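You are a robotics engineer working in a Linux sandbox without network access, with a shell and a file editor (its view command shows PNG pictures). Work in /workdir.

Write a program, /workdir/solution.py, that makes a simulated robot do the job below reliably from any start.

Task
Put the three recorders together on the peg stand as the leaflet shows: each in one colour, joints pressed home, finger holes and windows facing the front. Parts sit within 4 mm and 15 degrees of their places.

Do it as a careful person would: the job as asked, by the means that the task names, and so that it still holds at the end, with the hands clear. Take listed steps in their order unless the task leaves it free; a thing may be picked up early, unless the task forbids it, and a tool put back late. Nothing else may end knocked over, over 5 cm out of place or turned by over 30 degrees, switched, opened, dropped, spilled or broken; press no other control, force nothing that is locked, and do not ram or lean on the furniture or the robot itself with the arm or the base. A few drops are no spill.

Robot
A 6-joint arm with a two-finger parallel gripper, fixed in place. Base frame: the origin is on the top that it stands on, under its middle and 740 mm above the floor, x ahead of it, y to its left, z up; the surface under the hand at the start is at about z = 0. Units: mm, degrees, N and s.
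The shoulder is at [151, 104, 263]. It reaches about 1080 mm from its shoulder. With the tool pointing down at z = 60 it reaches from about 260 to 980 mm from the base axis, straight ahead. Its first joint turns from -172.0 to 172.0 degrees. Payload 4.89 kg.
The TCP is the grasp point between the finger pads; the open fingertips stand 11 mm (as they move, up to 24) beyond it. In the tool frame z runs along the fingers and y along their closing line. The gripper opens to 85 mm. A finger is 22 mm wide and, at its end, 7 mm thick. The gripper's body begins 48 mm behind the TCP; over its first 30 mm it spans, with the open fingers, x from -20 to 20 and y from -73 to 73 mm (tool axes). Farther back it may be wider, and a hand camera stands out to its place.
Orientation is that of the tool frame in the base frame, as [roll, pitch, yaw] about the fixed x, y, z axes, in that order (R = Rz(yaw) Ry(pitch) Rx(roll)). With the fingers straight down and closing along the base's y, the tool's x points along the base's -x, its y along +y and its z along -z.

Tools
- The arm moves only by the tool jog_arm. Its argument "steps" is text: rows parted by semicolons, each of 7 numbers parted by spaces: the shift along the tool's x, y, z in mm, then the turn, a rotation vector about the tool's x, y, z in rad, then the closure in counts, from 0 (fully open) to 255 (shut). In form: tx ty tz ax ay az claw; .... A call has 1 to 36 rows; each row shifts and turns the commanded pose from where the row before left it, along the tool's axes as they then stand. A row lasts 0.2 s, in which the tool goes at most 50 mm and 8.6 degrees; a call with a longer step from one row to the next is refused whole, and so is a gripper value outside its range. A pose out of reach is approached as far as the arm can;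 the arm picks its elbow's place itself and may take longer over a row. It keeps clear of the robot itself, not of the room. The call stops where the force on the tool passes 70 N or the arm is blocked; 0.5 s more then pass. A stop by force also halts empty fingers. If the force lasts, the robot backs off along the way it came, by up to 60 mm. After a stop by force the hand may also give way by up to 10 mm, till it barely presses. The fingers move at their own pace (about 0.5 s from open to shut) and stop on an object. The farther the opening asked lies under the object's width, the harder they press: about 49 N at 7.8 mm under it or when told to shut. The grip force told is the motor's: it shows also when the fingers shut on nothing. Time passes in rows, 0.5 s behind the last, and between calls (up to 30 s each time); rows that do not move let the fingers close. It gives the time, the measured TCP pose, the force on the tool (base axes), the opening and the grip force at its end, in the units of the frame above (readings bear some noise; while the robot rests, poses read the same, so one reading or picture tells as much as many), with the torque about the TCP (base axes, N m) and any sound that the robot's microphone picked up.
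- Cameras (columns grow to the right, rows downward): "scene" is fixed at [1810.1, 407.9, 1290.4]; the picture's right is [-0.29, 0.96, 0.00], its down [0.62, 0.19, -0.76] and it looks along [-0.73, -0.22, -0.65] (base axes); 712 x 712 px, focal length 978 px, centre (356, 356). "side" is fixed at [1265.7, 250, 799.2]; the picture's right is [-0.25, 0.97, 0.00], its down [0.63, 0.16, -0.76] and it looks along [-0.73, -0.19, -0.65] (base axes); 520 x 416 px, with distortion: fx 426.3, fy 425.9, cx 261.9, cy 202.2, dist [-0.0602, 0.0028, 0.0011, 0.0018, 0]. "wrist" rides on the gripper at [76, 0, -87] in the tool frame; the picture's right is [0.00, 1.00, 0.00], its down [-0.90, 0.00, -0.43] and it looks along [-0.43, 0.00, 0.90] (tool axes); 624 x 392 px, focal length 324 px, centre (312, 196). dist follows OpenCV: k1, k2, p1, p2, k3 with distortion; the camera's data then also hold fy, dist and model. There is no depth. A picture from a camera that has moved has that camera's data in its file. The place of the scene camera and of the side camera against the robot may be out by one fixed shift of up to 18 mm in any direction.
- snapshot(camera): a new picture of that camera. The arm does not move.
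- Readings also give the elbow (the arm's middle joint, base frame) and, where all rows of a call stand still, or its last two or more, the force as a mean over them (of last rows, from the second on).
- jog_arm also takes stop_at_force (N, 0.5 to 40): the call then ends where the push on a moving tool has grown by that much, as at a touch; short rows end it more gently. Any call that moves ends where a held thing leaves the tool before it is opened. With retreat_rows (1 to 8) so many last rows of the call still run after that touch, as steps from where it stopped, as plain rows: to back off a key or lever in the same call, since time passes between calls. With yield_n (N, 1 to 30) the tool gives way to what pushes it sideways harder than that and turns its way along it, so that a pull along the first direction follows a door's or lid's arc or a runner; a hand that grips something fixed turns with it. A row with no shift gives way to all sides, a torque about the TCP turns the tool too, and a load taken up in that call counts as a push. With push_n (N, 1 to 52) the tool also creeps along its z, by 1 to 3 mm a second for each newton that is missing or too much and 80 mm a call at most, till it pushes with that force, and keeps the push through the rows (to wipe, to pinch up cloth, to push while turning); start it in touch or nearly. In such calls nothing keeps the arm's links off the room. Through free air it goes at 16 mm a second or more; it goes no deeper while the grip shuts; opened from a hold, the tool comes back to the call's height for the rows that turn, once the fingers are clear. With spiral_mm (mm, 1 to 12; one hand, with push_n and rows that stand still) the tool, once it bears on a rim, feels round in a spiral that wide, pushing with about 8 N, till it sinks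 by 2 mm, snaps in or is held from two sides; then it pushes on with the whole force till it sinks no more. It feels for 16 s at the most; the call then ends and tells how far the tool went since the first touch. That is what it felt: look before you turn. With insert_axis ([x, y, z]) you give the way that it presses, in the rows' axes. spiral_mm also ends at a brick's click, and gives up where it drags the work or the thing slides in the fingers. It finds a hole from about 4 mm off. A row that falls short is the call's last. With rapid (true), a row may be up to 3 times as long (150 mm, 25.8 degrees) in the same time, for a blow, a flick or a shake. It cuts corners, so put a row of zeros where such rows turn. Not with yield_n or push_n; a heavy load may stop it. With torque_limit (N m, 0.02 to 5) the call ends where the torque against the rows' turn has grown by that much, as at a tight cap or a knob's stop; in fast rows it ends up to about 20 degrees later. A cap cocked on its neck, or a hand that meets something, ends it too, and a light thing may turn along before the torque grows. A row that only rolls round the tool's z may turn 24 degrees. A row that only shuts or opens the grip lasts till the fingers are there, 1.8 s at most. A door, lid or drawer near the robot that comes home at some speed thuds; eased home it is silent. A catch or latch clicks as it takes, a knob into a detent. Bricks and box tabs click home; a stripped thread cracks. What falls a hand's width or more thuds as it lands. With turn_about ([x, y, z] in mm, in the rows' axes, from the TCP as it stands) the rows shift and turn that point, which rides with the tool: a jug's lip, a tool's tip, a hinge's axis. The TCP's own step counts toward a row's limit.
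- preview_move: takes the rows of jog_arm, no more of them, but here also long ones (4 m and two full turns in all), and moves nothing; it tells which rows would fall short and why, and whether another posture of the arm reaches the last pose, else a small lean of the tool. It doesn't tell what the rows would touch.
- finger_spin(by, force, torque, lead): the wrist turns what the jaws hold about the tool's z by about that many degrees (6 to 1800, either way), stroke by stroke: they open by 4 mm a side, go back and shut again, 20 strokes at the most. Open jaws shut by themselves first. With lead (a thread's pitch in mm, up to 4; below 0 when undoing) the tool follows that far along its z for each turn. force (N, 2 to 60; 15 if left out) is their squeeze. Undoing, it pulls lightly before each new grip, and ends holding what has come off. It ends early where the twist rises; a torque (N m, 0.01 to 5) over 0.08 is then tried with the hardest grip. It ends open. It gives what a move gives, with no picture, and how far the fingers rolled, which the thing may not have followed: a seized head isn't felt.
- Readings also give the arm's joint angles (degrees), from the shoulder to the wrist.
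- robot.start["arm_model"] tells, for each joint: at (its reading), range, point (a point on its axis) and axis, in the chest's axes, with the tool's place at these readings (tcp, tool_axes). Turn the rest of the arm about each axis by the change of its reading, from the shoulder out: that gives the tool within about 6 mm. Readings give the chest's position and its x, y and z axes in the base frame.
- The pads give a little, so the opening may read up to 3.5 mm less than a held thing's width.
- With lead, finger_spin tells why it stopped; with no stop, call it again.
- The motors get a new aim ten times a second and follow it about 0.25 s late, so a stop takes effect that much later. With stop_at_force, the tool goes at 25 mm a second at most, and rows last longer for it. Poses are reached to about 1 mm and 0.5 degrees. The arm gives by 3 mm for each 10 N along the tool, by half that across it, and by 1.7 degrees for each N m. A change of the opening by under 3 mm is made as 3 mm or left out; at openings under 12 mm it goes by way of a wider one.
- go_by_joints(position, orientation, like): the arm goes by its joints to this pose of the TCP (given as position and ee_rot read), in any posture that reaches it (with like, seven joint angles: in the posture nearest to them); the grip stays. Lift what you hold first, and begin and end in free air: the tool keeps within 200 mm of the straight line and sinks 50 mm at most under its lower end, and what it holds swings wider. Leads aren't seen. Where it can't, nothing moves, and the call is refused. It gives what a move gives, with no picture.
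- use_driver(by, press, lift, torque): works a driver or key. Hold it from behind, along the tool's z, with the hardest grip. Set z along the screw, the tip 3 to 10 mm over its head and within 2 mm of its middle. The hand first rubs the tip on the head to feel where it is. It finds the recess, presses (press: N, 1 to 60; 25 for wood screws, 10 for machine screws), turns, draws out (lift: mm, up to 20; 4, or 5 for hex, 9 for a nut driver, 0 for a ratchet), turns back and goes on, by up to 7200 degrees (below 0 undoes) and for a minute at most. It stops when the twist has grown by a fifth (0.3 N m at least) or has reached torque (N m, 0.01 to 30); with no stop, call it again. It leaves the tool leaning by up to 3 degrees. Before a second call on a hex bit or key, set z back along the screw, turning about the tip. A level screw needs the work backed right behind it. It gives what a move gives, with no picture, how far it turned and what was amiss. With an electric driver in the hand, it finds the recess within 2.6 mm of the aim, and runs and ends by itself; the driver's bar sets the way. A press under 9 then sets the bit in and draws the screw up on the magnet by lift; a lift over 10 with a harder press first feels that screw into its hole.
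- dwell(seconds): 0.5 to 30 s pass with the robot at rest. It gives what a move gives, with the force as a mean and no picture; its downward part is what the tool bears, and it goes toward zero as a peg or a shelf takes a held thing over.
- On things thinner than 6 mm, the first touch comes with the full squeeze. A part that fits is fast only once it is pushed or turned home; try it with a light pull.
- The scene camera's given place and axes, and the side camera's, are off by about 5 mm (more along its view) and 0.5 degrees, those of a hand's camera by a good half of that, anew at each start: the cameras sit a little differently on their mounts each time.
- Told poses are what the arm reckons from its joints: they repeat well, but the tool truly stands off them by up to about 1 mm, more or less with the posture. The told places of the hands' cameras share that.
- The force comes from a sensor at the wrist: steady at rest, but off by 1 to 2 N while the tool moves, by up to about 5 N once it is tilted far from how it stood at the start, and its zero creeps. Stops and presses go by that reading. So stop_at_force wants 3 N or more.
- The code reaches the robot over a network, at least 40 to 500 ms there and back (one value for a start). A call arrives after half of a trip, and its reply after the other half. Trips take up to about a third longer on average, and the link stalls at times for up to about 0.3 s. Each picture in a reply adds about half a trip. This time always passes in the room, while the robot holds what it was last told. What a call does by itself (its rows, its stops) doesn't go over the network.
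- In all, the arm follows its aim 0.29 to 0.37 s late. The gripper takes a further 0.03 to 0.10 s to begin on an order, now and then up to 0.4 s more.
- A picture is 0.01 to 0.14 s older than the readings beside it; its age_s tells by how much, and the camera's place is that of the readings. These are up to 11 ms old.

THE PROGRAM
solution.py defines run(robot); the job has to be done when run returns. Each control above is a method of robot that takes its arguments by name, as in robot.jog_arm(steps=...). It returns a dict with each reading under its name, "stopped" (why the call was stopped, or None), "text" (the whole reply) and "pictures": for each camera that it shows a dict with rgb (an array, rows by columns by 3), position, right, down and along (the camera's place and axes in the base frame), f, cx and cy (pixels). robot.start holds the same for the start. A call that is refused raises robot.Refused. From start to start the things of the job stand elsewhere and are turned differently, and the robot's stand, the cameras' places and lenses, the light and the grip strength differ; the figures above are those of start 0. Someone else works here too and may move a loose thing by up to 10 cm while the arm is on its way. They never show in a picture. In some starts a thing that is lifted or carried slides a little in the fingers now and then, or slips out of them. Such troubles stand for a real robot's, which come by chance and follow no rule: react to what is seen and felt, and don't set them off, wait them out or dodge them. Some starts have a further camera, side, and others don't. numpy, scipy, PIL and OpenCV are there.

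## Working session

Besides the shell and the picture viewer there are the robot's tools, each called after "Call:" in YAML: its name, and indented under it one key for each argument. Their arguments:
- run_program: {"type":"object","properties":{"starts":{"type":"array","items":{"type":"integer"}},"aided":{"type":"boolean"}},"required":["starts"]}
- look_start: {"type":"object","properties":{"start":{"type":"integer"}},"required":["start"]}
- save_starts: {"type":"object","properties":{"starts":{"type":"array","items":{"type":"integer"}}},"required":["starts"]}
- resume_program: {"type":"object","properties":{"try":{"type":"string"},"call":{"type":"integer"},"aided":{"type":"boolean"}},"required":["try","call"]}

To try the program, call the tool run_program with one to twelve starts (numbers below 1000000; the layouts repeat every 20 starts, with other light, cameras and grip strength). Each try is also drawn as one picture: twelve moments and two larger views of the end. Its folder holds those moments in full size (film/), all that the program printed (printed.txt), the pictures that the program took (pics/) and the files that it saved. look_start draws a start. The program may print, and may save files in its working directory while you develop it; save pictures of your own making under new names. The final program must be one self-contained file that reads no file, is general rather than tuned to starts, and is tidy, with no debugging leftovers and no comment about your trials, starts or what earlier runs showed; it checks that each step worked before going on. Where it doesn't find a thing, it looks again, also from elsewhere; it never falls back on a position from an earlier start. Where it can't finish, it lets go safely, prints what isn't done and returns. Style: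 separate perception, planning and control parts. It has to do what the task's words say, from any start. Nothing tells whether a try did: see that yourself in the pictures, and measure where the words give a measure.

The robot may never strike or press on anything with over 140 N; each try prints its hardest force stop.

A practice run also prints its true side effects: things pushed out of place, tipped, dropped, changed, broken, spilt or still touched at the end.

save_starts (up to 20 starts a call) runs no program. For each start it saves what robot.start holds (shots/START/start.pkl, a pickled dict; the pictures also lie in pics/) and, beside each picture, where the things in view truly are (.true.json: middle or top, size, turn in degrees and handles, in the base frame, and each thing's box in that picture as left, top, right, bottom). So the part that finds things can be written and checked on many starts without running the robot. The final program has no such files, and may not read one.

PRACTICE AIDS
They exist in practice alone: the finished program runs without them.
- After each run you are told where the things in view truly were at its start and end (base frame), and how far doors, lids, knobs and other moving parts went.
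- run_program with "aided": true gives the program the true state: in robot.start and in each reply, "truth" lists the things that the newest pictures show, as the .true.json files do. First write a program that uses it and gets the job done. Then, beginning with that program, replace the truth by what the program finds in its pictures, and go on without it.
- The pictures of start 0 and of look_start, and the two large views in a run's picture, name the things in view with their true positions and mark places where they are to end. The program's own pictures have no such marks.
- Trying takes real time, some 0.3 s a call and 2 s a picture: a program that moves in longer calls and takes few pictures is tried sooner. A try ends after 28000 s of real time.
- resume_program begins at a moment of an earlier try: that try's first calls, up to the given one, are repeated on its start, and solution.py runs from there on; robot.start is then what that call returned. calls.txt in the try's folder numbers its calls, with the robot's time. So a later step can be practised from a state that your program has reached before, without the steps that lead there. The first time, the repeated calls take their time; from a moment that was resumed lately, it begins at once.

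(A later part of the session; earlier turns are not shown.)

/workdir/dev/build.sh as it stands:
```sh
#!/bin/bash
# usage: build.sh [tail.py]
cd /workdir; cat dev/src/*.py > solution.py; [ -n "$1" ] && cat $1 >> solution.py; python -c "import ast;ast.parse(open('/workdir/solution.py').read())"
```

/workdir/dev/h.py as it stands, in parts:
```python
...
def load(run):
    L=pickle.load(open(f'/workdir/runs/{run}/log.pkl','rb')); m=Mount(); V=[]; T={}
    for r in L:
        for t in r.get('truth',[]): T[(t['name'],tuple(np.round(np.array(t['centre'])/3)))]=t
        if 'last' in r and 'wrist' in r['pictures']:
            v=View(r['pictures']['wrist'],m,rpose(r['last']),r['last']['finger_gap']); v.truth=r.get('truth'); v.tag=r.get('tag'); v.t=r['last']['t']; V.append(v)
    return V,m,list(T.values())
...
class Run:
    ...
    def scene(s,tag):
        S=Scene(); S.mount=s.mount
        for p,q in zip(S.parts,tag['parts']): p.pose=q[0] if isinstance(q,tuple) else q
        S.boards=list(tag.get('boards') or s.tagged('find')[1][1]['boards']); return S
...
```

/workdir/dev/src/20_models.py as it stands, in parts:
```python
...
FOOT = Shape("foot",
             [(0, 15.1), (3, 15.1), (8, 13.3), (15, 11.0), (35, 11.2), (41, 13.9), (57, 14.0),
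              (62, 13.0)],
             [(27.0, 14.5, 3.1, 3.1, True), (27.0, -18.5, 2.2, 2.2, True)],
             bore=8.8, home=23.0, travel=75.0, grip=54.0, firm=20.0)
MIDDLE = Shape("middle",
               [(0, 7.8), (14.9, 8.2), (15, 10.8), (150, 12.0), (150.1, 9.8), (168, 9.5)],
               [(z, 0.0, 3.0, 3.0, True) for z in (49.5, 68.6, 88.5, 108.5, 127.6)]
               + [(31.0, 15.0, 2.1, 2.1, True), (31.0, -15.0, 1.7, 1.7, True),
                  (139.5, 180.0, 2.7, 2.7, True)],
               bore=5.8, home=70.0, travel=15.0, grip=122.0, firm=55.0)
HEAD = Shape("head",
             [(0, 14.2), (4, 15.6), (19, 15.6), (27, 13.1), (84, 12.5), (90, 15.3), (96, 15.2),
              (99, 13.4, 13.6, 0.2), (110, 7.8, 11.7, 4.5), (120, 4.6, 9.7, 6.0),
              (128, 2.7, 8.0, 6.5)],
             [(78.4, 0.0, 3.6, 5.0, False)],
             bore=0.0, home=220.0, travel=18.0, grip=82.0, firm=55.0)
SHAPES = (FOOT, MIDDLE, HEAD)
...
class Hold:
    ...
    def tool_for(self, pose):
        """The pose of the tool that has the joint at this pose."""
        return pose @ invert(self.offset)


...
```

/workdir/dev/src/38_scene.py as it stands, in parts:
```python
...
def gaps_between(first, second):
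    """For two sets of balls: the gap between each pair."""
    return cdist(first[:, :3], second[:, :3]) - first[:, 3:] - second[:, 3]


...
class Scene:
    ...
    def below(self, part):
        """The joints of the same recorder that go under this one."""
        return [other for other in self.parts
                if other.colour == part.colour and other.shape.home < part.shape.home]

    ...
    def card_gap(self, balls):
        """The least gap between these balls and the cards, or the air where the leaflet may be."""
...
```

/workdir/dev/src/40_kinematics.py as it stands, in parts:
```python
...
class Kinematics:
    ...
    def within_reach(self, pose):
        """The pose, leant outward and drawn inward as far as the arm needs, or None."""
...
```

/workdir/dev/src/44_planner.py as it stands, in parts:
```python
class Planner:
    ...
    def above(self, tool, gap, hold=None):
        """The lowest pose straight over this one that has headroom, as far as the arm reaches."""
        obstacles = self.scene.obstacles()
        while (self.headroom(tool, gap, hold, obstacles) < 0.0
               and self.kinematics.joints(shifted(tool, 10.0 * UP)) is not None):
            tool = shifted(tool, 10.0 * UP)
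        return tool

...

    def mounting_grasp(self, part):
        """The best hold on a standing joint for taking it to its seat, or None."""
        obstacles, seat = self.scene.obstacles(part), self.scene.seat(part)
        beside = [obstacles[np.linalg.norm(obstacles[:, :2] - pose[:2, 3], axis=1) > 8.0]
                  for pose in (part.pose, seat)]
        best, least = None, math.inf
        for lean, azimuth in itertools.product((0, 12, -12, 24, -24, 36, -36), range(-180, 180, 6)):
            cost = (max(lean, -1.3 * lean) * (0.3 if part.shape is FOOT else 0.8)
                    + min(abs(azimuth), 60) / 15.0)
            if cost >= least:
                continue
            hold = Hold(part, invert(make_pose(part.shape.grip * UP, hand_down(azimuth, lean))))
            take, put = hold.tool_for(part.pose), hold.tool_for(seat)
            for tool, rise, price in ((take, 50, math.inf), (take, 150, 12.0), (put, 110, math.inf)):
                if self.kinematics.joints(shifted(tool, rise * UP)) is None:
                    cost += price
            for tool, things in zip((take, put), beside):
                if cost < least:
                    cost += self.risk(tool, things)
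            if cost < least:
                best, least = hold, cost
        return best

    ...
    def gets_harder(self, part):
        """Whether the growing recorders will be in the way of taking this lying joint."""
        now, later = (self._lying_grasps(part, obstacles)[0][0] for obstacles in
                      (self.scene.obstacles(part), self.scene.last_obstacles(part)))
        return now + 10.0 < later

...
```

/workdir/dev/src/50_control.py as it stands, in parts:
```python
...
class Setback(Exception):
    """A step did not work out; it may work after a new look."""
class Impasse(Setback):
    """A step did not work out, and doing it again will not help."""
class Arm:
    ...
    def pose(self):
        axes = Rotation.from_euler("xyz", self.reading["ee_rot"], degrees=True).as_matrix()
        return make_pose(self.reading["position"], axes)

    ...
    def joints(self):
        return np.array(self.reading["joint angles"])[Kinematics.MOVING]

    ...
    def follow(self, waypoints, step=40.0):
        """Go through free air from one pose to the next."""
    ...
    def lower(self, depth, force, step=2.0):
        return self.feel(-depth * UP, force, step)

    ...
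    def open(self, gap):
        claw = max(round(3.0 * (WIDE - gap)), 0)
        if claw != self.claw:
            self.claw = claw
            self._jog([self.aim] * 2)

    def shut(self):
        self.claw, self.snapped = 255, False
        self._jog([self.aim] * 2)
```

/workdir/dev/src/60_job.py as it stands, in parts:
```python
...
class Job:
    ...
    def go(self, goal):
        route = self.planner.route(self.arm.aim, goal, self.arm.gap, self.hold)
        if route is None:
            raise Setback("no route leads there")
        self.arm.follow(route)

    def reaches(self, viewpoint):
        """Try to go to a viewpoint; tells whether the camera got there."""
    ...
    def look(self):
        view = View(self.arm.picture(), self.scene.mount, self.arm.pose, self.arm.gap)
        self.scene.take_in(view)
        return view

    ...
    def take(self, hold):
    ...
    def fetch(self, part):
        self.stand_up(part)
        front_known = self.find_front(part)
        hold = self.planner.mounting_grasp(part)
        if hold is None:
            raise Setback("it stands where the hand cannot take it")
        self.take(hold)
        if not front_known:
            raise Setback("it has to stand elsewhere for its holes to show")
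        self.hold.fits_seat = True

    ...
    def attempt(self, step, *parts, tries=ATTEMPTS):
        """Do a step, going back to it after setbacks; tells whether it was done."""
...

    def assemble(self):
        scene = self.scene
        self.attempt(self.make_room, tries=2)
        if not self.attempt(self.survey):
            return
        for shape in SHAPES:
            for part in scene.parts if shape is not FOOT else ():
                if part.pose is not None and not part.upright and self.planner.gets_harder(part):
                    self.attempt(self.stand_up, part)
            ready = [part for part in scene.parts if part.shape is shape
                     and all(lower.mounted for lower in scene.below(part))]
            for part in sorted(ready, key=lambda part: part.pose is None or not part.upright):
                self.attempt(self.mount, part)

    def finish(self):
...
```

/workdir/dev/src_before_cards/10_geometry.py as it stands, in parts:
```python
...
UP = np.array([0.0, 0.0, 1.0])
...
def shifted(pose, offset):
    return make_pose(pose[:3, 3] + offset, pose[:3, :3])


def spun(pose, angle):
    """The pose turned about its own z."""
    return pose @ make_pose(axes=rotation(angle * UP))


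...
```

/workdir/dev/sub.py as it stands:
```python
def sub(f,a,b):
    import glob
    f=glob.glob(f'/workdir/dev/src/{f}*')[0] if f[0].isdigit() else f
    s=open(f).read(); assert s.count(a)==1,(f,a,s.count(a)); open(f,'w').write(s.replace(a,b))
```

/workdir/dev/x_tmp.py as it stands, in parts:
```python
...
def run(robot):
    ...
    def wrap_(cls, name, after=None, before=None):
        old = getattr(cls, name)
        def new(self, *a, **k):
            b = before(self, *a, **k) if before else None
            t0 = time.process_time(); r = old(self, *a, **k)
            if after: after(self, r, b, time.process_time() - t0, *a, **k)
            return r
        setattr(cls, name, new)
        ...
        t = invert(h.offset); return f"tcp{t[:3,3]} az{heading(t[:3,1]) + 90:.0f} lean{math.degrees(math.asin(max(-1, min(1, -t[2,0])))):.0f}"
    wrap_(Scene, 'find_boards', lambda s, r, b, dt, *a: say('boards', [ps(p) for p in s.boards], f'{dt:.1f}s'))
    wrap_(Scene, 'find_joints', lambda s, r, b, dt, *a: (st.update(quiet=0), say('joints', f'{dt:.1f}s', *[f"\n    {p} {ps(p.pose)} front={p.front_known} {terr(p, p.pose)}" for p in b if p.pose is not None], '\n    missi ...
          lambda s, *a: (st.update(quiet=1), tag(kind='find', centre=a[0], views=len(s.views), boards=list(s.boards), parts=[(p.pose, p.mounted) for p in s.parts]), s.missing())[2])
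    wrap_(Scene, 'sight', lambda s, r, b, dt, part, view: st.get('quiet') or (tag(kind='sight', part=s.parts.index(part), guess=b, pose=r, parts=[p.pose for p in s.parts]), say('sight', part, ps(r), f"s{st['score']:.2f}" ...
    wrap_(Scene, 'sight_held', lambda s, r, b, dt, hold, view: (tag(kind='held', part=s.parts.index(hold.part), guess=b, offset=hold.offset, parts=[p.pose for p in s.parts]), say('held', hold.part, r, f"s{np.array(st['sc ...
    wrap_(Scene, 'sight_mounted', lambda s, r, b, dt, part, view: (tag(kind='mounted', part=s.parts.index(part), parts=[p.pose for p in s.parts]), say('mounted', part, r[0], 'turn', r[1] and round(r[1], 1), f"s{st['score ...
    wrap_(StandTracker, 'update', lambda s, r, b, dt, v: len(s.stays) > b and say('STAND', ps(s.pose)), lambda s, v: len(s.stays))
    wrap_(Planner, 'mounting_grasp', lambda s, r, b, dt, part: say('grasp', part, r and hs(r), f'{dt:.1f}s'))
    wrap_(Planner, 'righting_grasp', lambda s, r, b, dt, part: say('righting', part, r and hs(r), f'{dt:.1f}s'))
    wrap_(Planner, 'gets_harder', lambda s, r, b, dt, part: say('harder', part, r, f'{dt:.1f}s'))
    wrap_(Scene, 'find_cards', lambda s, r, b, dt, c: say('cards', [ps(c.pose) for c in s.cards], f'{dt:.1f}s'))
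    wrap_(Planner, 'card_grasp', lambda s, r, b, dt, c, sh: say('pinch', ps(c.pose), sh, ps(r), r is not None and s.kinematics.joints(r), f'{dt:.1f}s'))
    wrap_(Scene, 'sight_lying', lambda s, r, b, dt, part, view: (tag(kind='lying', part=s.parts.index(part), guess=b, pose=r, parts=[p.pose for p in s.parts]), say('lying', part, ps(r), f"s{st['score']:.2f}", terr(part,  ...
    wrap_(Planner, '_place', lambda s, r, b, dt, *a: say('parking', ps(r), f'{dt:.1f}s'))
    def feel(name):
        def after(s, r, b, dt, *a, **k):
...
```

```bash
cd /workdir/dev; cat t.py; cat > g.py <<'E'
import pickle,glob,json,sys,numpy as np
def rows(ss):
  for s in ss:
    st=pickle.load(open(f'/workdir/shots/{s}/start.pkl','rb')); T={}
    for f in glob.glob(f'/workdir/shots/{s}/pics/*.true.json'):
        d=json.load(open(f)); d=d if isinstance(d,list) else d.get('things',d)
        for t in d: T[(t['name'],tuple(t.get('centre') or t.get('top')))]=t
    o=''
    for (n,c),t in sorted(T.items()):
        if any(k in n for k in ('peg stand','board','leaflet','chart')):
            o+=f" {n.split()[-1][:5]}(az{np.degrees(np.arctan2(c[1],c[0]-60)):.0f},r{np.hypot(c[0]-60,c[1]):.0f},y{t['yaw']:.0f})"
    print(s,'q1',st['joint angles'][0],o)
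ss=sorted([int(f.split('/')[-2]) for f in glob.glob('/workdir/shots/*/start.pkl')],key=lambda s:(s%20,s))
rows(ss)
E
python g.py
```

```text
import json,glob
def truth(s):
    T={}
    for f in glob.glob(f'/workdir/shots/{s}/pics/*.true.json'):
        for t in json.load(open(f))['things']:
            T[(t['name'],tuple(t.get('centre',t.get('top',[]))))]=t
    return [T[k] for k in sorted(T)]
if __name__=='__main__':
  for s in range(20):
    print('--',s)
    o=[]
    for t in truth(s):
        n=t['name'].replace('recorder ','').replace(' joint','')
        o.append(f"{n}{[int(x) for x in t['centre']]}y{t['yaw']:.0f}"+(f" T{t['tilt']} z{t['foot_top_z']} {[(k,v) for k,v in t.items() if k not in ('name','centre','size','yaw','tilt','foot_top_z','box')]}" if t['tilt'] else ''))
    print('; '.join(o).replace(', ',','))
0 q1 -41.1  board(az-22,r394,y31) stand(az22,r432,y33)
100 q1 -19.7  board(az-22,r394,y31) leafl(az49,r491,y45) stand(az22,r432,y33)
1 q1 -52.4  board(az-14,r447,y106) leafl(az-77,r385,y89) stand(az-49,r539,y47)
101 q1 -45.4  board(az-14,r447,y106) stand(az-49,r539,y47)
2 q1 -70.1  leafl(az-78,r373,y89) stand(az-50,r458,y-85)
102 q1 -37.4  board(az-12,r542,y58) stand(az-50,r458,y-85)
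3 q1 -12.9  stand(az14,r520,y153)
103 q1 -14.6  board(az-20,r328,y59) stand(az14,r520,y153)
4 q1 -36.3  board(az-30,r417,y97) stand(az-41,r631,y8)
104 q1 -79.6  board(az-30,r417,y97) leafl(az-74,r517,y90) chart(az-101,r499,y-90) stand(az-41,r630,y8)
5 q1 -17.3  board(az-24,r436,y22) stand(az21,r486,y45)
105 q1 -36.9  board(az-24,r436,y22) stand(az21,r485,y45)
6 q1 17.8  board(az23,r803,y56) leafl(az47,r370,y46) chart(az82,r461,y-135) stand(az19,r504,y26)
106 q1 8.4  leafl(az47,r370,y46) stand(az19,r504,y26)
7 q1 25.2  leafl(az38,r519,y48) chart(az71,r409,y-135) stand(az8,r562,y-39)
107 q1 28.1  leafl(az38,r519,y48) chart(az71,r409,y-135) stand(az8,r562,y-39)
8 q1 22.1  board(az33,r631,y42) leafl(az54,r429,y42) stand(az10,r391,y128)
108 q1 -50.3  board(az-31,r376,y19) stand(az10,r391,y128)
9 q1 28.9  board(az20,r727,y69) leafl(az50,r377,y36) stand(az17,r392,y50)
109 q1 28.9  board(az20,r727,y69) leafl(az50,r377,y36) stand(az17,r392,y50)
10 q1 -95.6  leafl(az-72,r411,y93) chart(az-101,r499,y-90) stand(az-48,r538,y113)
110 q1 -84.9  leafl(az-72,r411,y93) chart(az-101,r499,y-90) stand(az-48,r538,y113)
11 q1 -20.8  board(az34,r449,y123) leafl(az-36,r329,y130) stand(az-6,r506,y176)
111 q1 -34.2  board(az-15,r789,y102) leafl(az-36,r329,y130) stand(az-6,r506,y176)
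12 q1 19.4  leafl(az39,r581,y40) chart(az71,r409,y-135) stand(az9,r577,y3)
112 q1 26.3  leafl(az39,r581,y40) chart(az71,r409,y-135) stand(az9,r577,y3)
13 q1 29.8  leafl(az35,r365,y44) chart(az71,r409,y-135) stand(az7,r617,y146)
113 q1 29.8  leafl(az35,r365,y44) chart(az71,r409,y-135) stand(az7,r617,y146)
14 q1 -34.0  board(az-23,r342,y20) stand(az12,r499,y170)
114 q1 -50.2  board(az-23,r342,y20) stand(az12,r499,y170)
15 q1 -56.0  board(az-16,r524,y94) leafl(az-80,r462,y94) stand(az-44,r585,y-174)
115 q1 -108.6  leafl(az-80,r462,y94) chart(az-108,r464,y-90) stand(az-44,r585,y-174)
16 q1 -98.6  leafl(az-79,r468,y87) chart(az-108,r464,y-90) stand(az-50,r462,y80)
116 q1 -26.0  board(az-16,r565,y87) stand(az-50,r462,y80)
17 q1 -19.5  board(az-23,r387,y82) leafl(az45,r479,y48) stand(az20,r503,y32)
117 q1 -50.3  board(az-23,r387,y82) stand(az20,r503,y32)
18 q1 -43.0  board(az-7,r446,y56) stand(az31,r443,y52)
118 q1 -40.9  board(az-7,r446,y56) stand(az31,r443,y52)
19 q1 22.8  board(az18,r775,y45) leafl(az32,r429,y45) chart(az65,r399,y-135) stand(az3,r553,y134)
119 q1 22.8  board(az18,r775,y45) leafl(az32,r429,y45) chart(az65,r399,y-135) stand(az3,r553,y134)
```

```bash
cd /workdir/dev; cat sub.py; cat > e.py <<'E'
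from sub import sub
sub('44','''        """Poses for looking down from all sides and from high up, with the shoulder at rest."""
''','''        """Poses for looking down from all sides and from high up, with the shoulder at rest."""
        pan = max(pan, self.kinematics.low[0] + 18.0)  # else the raised arm meets the robot's post
''')
sub('60','''            self.go(pose)
            self.look()
        self.scene.find_cards''','''            if self.reaches(pose):
                self.look()
        self.scene.find_cards''')
sub('40','''    def within_reach(self, pose):''','''    def within_reach(self, pose, spare=8.0):''')
sub('40','''            if self.joints(tried) is not None:''','''            if self.joints(tried, spare) is not None:''')
sub('44','''            for i, pose in enumerate((start, goal)):
                raised = self.kinematics.within_reach(shifted(pose, (height - pose[2, 3]) * UP))
''','''            for i, pose in enumerate((start, goal)):
                spare = -4.0 if self.kinematics.joints(pose) is None else 8.0
                raised = self.kinematics.within_reach(shifted(pose, (height - pose[2, 3]) * UP), spare)
''')
sub('44','''        room = min(room, 0.5 * gaps_between(links, obstacles).min(),
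                   0.5 * self.scene.card_gap(np.vstack([body, links])))
''','''        card_gap = self.scene.card_gap(np.vstack([body, links]))
        room = min(room, 0.5 * gaps_between(links, obstacles).min(),
                   0.5 * (card_gap if self.scene.cards else max(card_gap, 8.0)))
''')
E
python e.py; cat src/10_geometry.py | sed -n 1,114p; cat src/32_stand.py
```

```text
def sub(f,a,b):
    import glob
    f=glob.glob(f'/workdir/dev/src/{f}*')[0] if f[0].isdigit() else f
    s=open(f).read(); assert s.count(a)==1,(f,a,s.count(a)); open(f,'w').write(s.replace(a,b))
"""Assemble three recorders on their peg stand: feet first, then middles, then heads.

Parts of this file: geometry and models, perception, planning, control, and the job itself.
Lengths are in mm, angles in degrees, forces in N. A pose is a 4 x 4 matrix in the base frame.
"""
import contextlib
import functools
import itertools
import math
from dataclasses import dataclass

import cv2
import numpy as np
from scipy import ndimage
from scipy.optimize import least_squares
from scipy.spatial.distance import cdist
from scipy.spatial.transform import Rotation

# ======================================================================================
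# Geometry
# ======================================================================================

UP = np.array([0.0, 0.0, 1.0])


def unit(v):
    v = np.asarray(v, float)
    return v / np.maximum(np.linalg.norm(v, axis=-1, keepdims=True), 1e-9)


def wrap(angle):
    return (angle + 180.0) % 360.0 - 180.0


def heading(v):
    return math.degrees(math.atan2(v[1], v[0]))


def level(azimuth):
    """The level unit vector with this heading."""
    return np.array([math.cos(math.radians(azimuth)), math.sin(math.radians(azimuth)), 0.0])


def angle_between(a, b):
    return math.degrees(math.acos(float(np.clip(unit(a) @ unit(b), -1.0, 1.0))))


def rotation(vector):
    """Rotation matrix of a rotation vector in degrees."""
    return cv2.Rodrigues(np.radians(np.asarray(vector, float)))[0]


def turn_between(a, b):
    """Rotation vector in degrees, in the axes of pose a, that leads to pose b."""
    return Rotation.from_matrix(a[:3, :3].T @ b[:3, :3]).as_rotvec(degrees=True)


def make_pose(position=(0.0, 0.0, 0.0), axes=None):
    pose = np.eye(4)
    pose[:3, 3] = position
    if axes is not None:
        pose[:3, :3] = axes
    return pose


def axes_from(z, x_hint):
    z = unit(z)
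    x = unit(x_hint - (x_hint @ z) * z)
    return np.column_stack([x, np.cross(z, x), z])


def invert(pose):
    return make_pose(-pose[:3, :3].T @ pose[:3, 3], pose[:3, :3].T)


def apply(pose, points):
    return np.asarray(points, float) @ pose[:3, :3].T + pose[:3, 3]


def shifted(pose, offset):
    return make_pose(pose[:3, 3] + offset, pose[:3, :3])


def spun(pose, angle):
    """The pose turned about its own z."""
    return pose @ make_pose(axes=rotation(angle * UP))


def blend(a, b, share):
    return make_pose(a[:3, 3] + share * (b[:3, 3] - a[:3, 3]),
                     a[:3, :3] @ rotation(share * turn_between(a, b)))


def separation(a, b):
    """Distance and angle between two poses."""
    return np.linalg.norm(a[:3, 3] - b[:3, 3]), np.linalg.norm(turn_between(a, b))


def line(a, b, step, turn=7.5):
    """Poses from a (left out) to b, at most step and turn apart."""
    distance, angle = separation(a, b)
    count = max(1, math.ceil(distance / step), math.ceil(angle / turn))
    return [blend(a, b, (i + 1) / count) for i in range(count)]


def box_corners(low, high):
    return np.array(list(itertools.product(*zip(low, high))), float)


def hand_down(azimuth, lean=0.0):
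    """Tool axes with the camera's side at this azimuth; lean tips the fingers away from it."""
    return axes_from(-UP, level(azimuth)) @ rotation([0.0, -lean, 0.0])


# ---- The stand, by its three coloured dots ----


def dot_place(colour):
    return np.array([DOT_X, PEG_PITCH * (COLOURS.index(colour) - 1), STAND_SIZE[2]])


def stand_pose(values):
    return make_pose([values[0], values[1], 0.0], rotation(values[2] * UP))


def measure_dot(view, guess):
    """Colour and centre (pixels) of a round dot on a dark ground near this point, or None."""
    x, y = np.meshgrid(*[np.arange(-13.0, 13.1, 0.5)] * 2)
    offsets, radius = np.stack([x, y, 0.0 * x], -1), np.hypot(x, y)
    core, ring = radius < DOT_RADIUS - 2.5, (radius > DOT_RADIUS + 2.5) & (radius < 13.0)
    centre = guess
    for _ in range(3):
        if not view.shows(centre + offsets[ring]).all():
            return None
        patch = sample(view.rgb, view.project(centre + offsets)).astype(float)
        paint, ground = np.median(patch[core], 0), np.median(patch[ring], 0)
        if paint.max() < ground.max() + 30.0:
            return None
        share = ramp((patch - ground) @ (paint - ground) / np.sum((paint - ground) ** 2), 0.3, 0.7)
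        share *= radius < 13.0
        centre = centre + np.tensordot(share, offsets, 2) / share.sum()
    size = math.sqrt(share.sum() * 0.25 / math.pi)
    if abs(size - DOT_RADIUS) > 1.0 or np.abs(share - (radius < size)).sum() > 0.14 * share.sum():
        return None
    a, b, _ = chroma(paint)
    if chroma(ground)[0] > 0.2:
        return None
    return "red" if a > 0.35 else "blue" if a + b < -0.3 else "ivory", view.project(centre)


def find_dots(view):
    """All dots of the stand's kind that the picture shows: (colour, pixel) pairs."""
    light, dots = view.rgb.max(2), []
    for threshold in (70, 100, 135, 175):
        _, _, stats, centres = cv2.connectedComponentsWithStats((light > threshold) * view.open)
        places = view.on_level(centres[1:], STAND_SIZE[2])
        rays = places - view.position
        expected = (math.pi * (DOT_RADIUS * view.focal) ** 2 * np.abs(rays[:, 2])
                    / np.abs(rays @ view.pose[:3, 2]) ** 3)
        for i in np.flatnonzero(np.abs(np.log(stats[1:, cv2.CC_STAT_AREA] / expected)) < 0.45):
            if expected[i] > 20 and all(np.hypot(*(centres[i + 1] - p)) > 4 for _, p in dots):
                dot = measure_dot(view, places[i])
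                if dot:
                    dots.append(dot)
    return dots


def dots_of(stand, view, dots, tolerance):
    """Those of the dots that lie where a stand with this pose has them."""
    return [(colour, pixel) for colour, pixel in dots if np.linalg.norm(
        view.on_level(pixel, STAND_SIZE[2]) - apply(stand, dot_place(colour))) < tolerance]


def stand_from_dots(view, dots):
    """The stand's pose if at least two of its dots are rightly spaced, else None."""
    best, most = None, 0
    for (first, p), (second, q) in itertools.permutations(dots, 2):
        span = dot_place(second)[1] - dot_place(first)[1]
        a, b = view.on_level(np.array([p, q]), STAND_SIZE[2])
        if span > 0 and abs(np.linalg.norm(b - a) / span - 1.0) < 0.04:
            axes = rotation((heading(b - a) - 90.0) * UP)
            stand = make_pose((a + b - axes @ (dot_place(first) + dot_place(second))) / 2, axes)
            count = len(dots_of(stand, view, dots, 6.0))
            if count > most:
                best, most = stand, count
    return best


class StandTracker:
    """Follows the stand, and calibrates the wrist camera from all the sightings of its dots."""

    def __init__(self, mount):
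        self.mount = mount
        self.stays = []  # for each place where the stand has stood: its values and sightings
        self.rumours = []  # poses far from the known one, and from where each was seen
        self.pose = None

    def update(self, view):
        """Take in a picture; tells how many of the stand's dots it shows."""
        found = find_dots(view)
        settled = sum(len(sightings) for _, sightings in self.stays) >= 5
        dots = [] if self.pose is None else dots_of(self.pose, view, found, 2.5 if settled else 16.0)
        seen = stand_from_dots(view, found)
        if (seen is not None and len(dots_of(seen, view, found, 6.0)) > len(dots)
                and self._believe(seen, view)):
            dots = dots_of(seen, view, found, 6.0)
            self.stays.append((np.array([*seen[:2, 3], heading(seen[:3, 0])]), []))
        if dots:
            self.stays[-1][1].append((view.told, np.array([dot_place(c) for c, _ in dots]),
                                      np.array([(p - view.centre) / view.focal for _, p in dots])))
            self._adjust()
        return len(dots)

    def _believe(self, seen, view):
        """The leaflet shows dots too, so a far jump counts only when seen from two places."""
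        if self.pose is None or np.all(np.less(separation(seen, self.pose), (130.0, 45.0))):
            return True
        agreed = any(separation(seen, pose)[0] < 16.0 and np.linalg.norm(view.position - eye) > 60.0
                     for pose, eye in self.rumours)
        self.rumours.append((seen, view.position))
        if agreed:
            self.stays, self.rumours = [stay for stay in self.stays if len(stay[1]) > 1], []
        return agreed

    def _adjust(self):
        def misfit(values):
            correction = make_pose(values[:3], rotation(values[3:6]))
            errors = [values[:7] / [3.0, 3.0, 3.0, 0.4, 0.4, 0.4, 0.6]]
            for (_, sightings), place in zip(self.stays, values[7:].reshape(-1, 3)):
                stand = shifted(stand_pose(place), values[6] * UP)
                for told, points, rays in sightings:
                    local = apply(invert(told @ correction) @ stand, points)
                    errors.append((local[:, :2] - rays * local[:, 2:]).ravel() / 0.35)
            return np.concatenate(errors)

        first = np.concatenate([self.mount.error, [0.0]] + [values for values, _ in self.stays])
        best = least_squares(misfit, first, loss="soft_l1", f_scale=2.0, max_nfev=12).x
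        self.mount.set_error(best[:6])
        for (values, _), place in zip(self.stays, best[7:].reshape(-1, 3)):
            values[:] = place
        self.pose = stand_pose(self.stays[-1][0])
```

```bash
cd /workdir/dev; cat > e.py <<'E'
from sub import sub
sub('44','''    def mounting_grasp(self, part):
        """The best hold on a standing joint for taking it to its seat, or None."""
        obstacles, seat = self.scene.obstacles(part), self.scene.seat(part)
        beside = [obstacles[np.linalg.norm(obstacles[:, :2] - pose[:2, 3], axis=1) > 8.0]
                  for pose in (part.pose, seat)]
''','''    def upright_grasp(self, part, goal):
        """The best hold on a standing joint for taking it to this upright pose, or None."""
        obstacles = self.scene.obstacles(part)
        beside = [obstacles[np.linalg.norm(obstacles[:, :2] - pose[:2, 3], axis=1) > 8.0]
                  for pose in (part.pose, goal)]
''')
sub('44','hold.tool_for(part.pose), hold.tool_for(seat)','hold.tool_for(part.pose), hold.tool_for(goal)')
sub('60','''        hold = self.planner.mounting_grasp(part)
        if hold is None:
            raise Setback("it stands where the hand cannot take it")
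        self.take(hold)
        if not front_known:
            raise Setback("it has to stand elsewhere for its holes to show")
''','''        direct = self.planner.upright_grasp(part, self.scene.seat(part))
        hold = direct or self.planner.upright_grasp(part, part.pose)
        if hold is None:
            raise Impasse("it stands where the hand cannot take it")
        self.take(hold)
        if not (front_known and direct):
            raise Setback("it has to stand elsewhere first")
''')
sub('60','''            hold = self.planner.mounting_grasp(part)
''','''            hold = self.planner.upright_grasp(part, seat)
''')
sub('60','''    def assemble(self):
        scene = self.scene
        self.attempt(self.make_room, tries=2)
        if not self.attempt(self.survey):
            return
        for shape in SHAPES:
            for part in scene.parts if shape is not FOOT else ():
                if part.pose is not None and not part.upright and self.planner.gets_harder(part):
                    self.attempt(self.stand_up, part)
            ready = [part for part in scene.parts if part.shape is shape
                     and all(lower.mounted for lower in scene.below(part))]
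            for part in sorted(ready, key=lambda part: part.pose is None or not part.upright):
                self.attempt(self.mount, part)
''','''    def mount_all(self, shape):
        """Mount the joints of one kind whose seats are ready, those that stand first."""
        scene = self.scene
        ready = [part for part in scene.parts if part.shape is shape and not part.mounted
                 and all(lower.mounted for lower in scene.below(part))]
        for part in scene.parts if ready and shape is not FOOT else ():
            if part.pose is not None and not part.upright and self.planner.gets_harder(part):
                self.attempt(self.stand_up, part)
        for part in sorted(ready, key=lambda part: part.pose is None or not part.upright):
            self.attempt(self.mount, part)

    def assemble(self):
        self.attempt(self.make_room, tries=2)
        if not self.attempt(self.survey):
            return
        for shape in SHAPES * 2:  # what is left over gets another turn once the rest is out of its way
            self.mount_all(shape)
        for part in self.scene.parts:
            if part.shape is HEAD and part.mounted:
                self.attempt(self.mount, part)
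''')
sub('x_log.py',"wrap_(Planner, 'mounting_grasp', lambda s, r, b, dt, part:","wrap_(Planner, 'upright_grasp', lambda s, r, b, dt, part, goal:")
E
python e.py; grep -n mounting_grasp *.py src/*.py
cat > x_fault.py <<'E'


# ---- dev faults ----
import os, re
_n = int(re.findall(r'start(\d+)', os.getcwd())[-1])
_kind = {2: 'offset', 3: 'yaw', 4: 'drop', 5: 'drop', 6: 'drop'}.get(_n // 100)
_rng = np.random.default_rng(_n)
_done = set()
_line_up, _hover = Job.line_up, Job.hover
def line_up(self):
    h = self.hold; p = h.part
    if _kind == 'drop' and p.shape not in _done and _rng.random() < 0.6:
        _done.add(p.shape)
        route = self.planner.route(self.arm.aim, self.planner.above(h.tool_for(self.scene.seat(p)), self.arm.gap, h), self.arm.gap, h)
        self.arm.follow(route[:max(1, int(len(route) * _rng.uniform(0.1, 0.9)))])
        self.arm.open(50); self.arm.shut()
        raise Setback("INJECTED drop")
    _line_up(self)
    if p in _done: return
    _done.add(p)
    if _kind == 'offset':
        d = np.array([_rng.choice([-1, 1]) * _rng.uniform(2, 5), _rng.uniform(-1.5, 1.5), 0])
        h.offset = shifted(h.offset, d); open('inj.txt', 'a').write(f'{p} {d} {self.arm.pose[:3,:3] @ d}\n')
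    if _kind == 'yaw':
        d = _rng.choice([-1, 1]) * {FOOT: 25, MIDDLE: 14 * (p.colour == 'red'), HEAD: 18 * (p.colour != 'red')}[p.shape]
        h.offset = spun(h.offset, d); open('inj.txt', 'a').write(f'{p} {d}\n')
        self.go(self.planner.above(h.tool_for(self.scene.seat(p)), self.arm.gap, h))
Job.line_up = line_up
E
cat x_fault.py x_log.py > x_tmp.py; ./build.sh dev/x_tmp.py; grep -n getcwd *.py | head
```

```text
b_plan.py:28:                h=P.mounting_grasp(p); obs=S.obstacles(p); seat=S.seat(p)
e.py:2:sub('44','''    def mounting_grasp(self, part):
e.py:14:sub('60','''        hold = self.planner.mounting_grasp(part)
e.py:28:sub('60','''            hold = self.planner.mounting_grasp(part)
e.py:65:sub('x_log.py',"wrap_(Planner, 'mounting_grasp', lambda s, r, b, dt, part:","wrap_(Planner, 'upright_grasp', lambda s, r, b, dt, part, goal:")
x_tmp.py:65:    wrap_(Planner, 'mounting_grasp', lambda s, r, b, dt, part: say('grasp', part, r and hs(r), f'{dt:.1f}s'))
x_fault.py:5:_n = int(re.findall(r'start(\d+)', os.getcwd())[-1])
x_sh.py:5:    import os; k = int(os.getcwd().split('start')[-1]) // 20
x_tmp.py:5:_n = int(re.findall(r'start(\d+)', os.getcwd())[-1])
```

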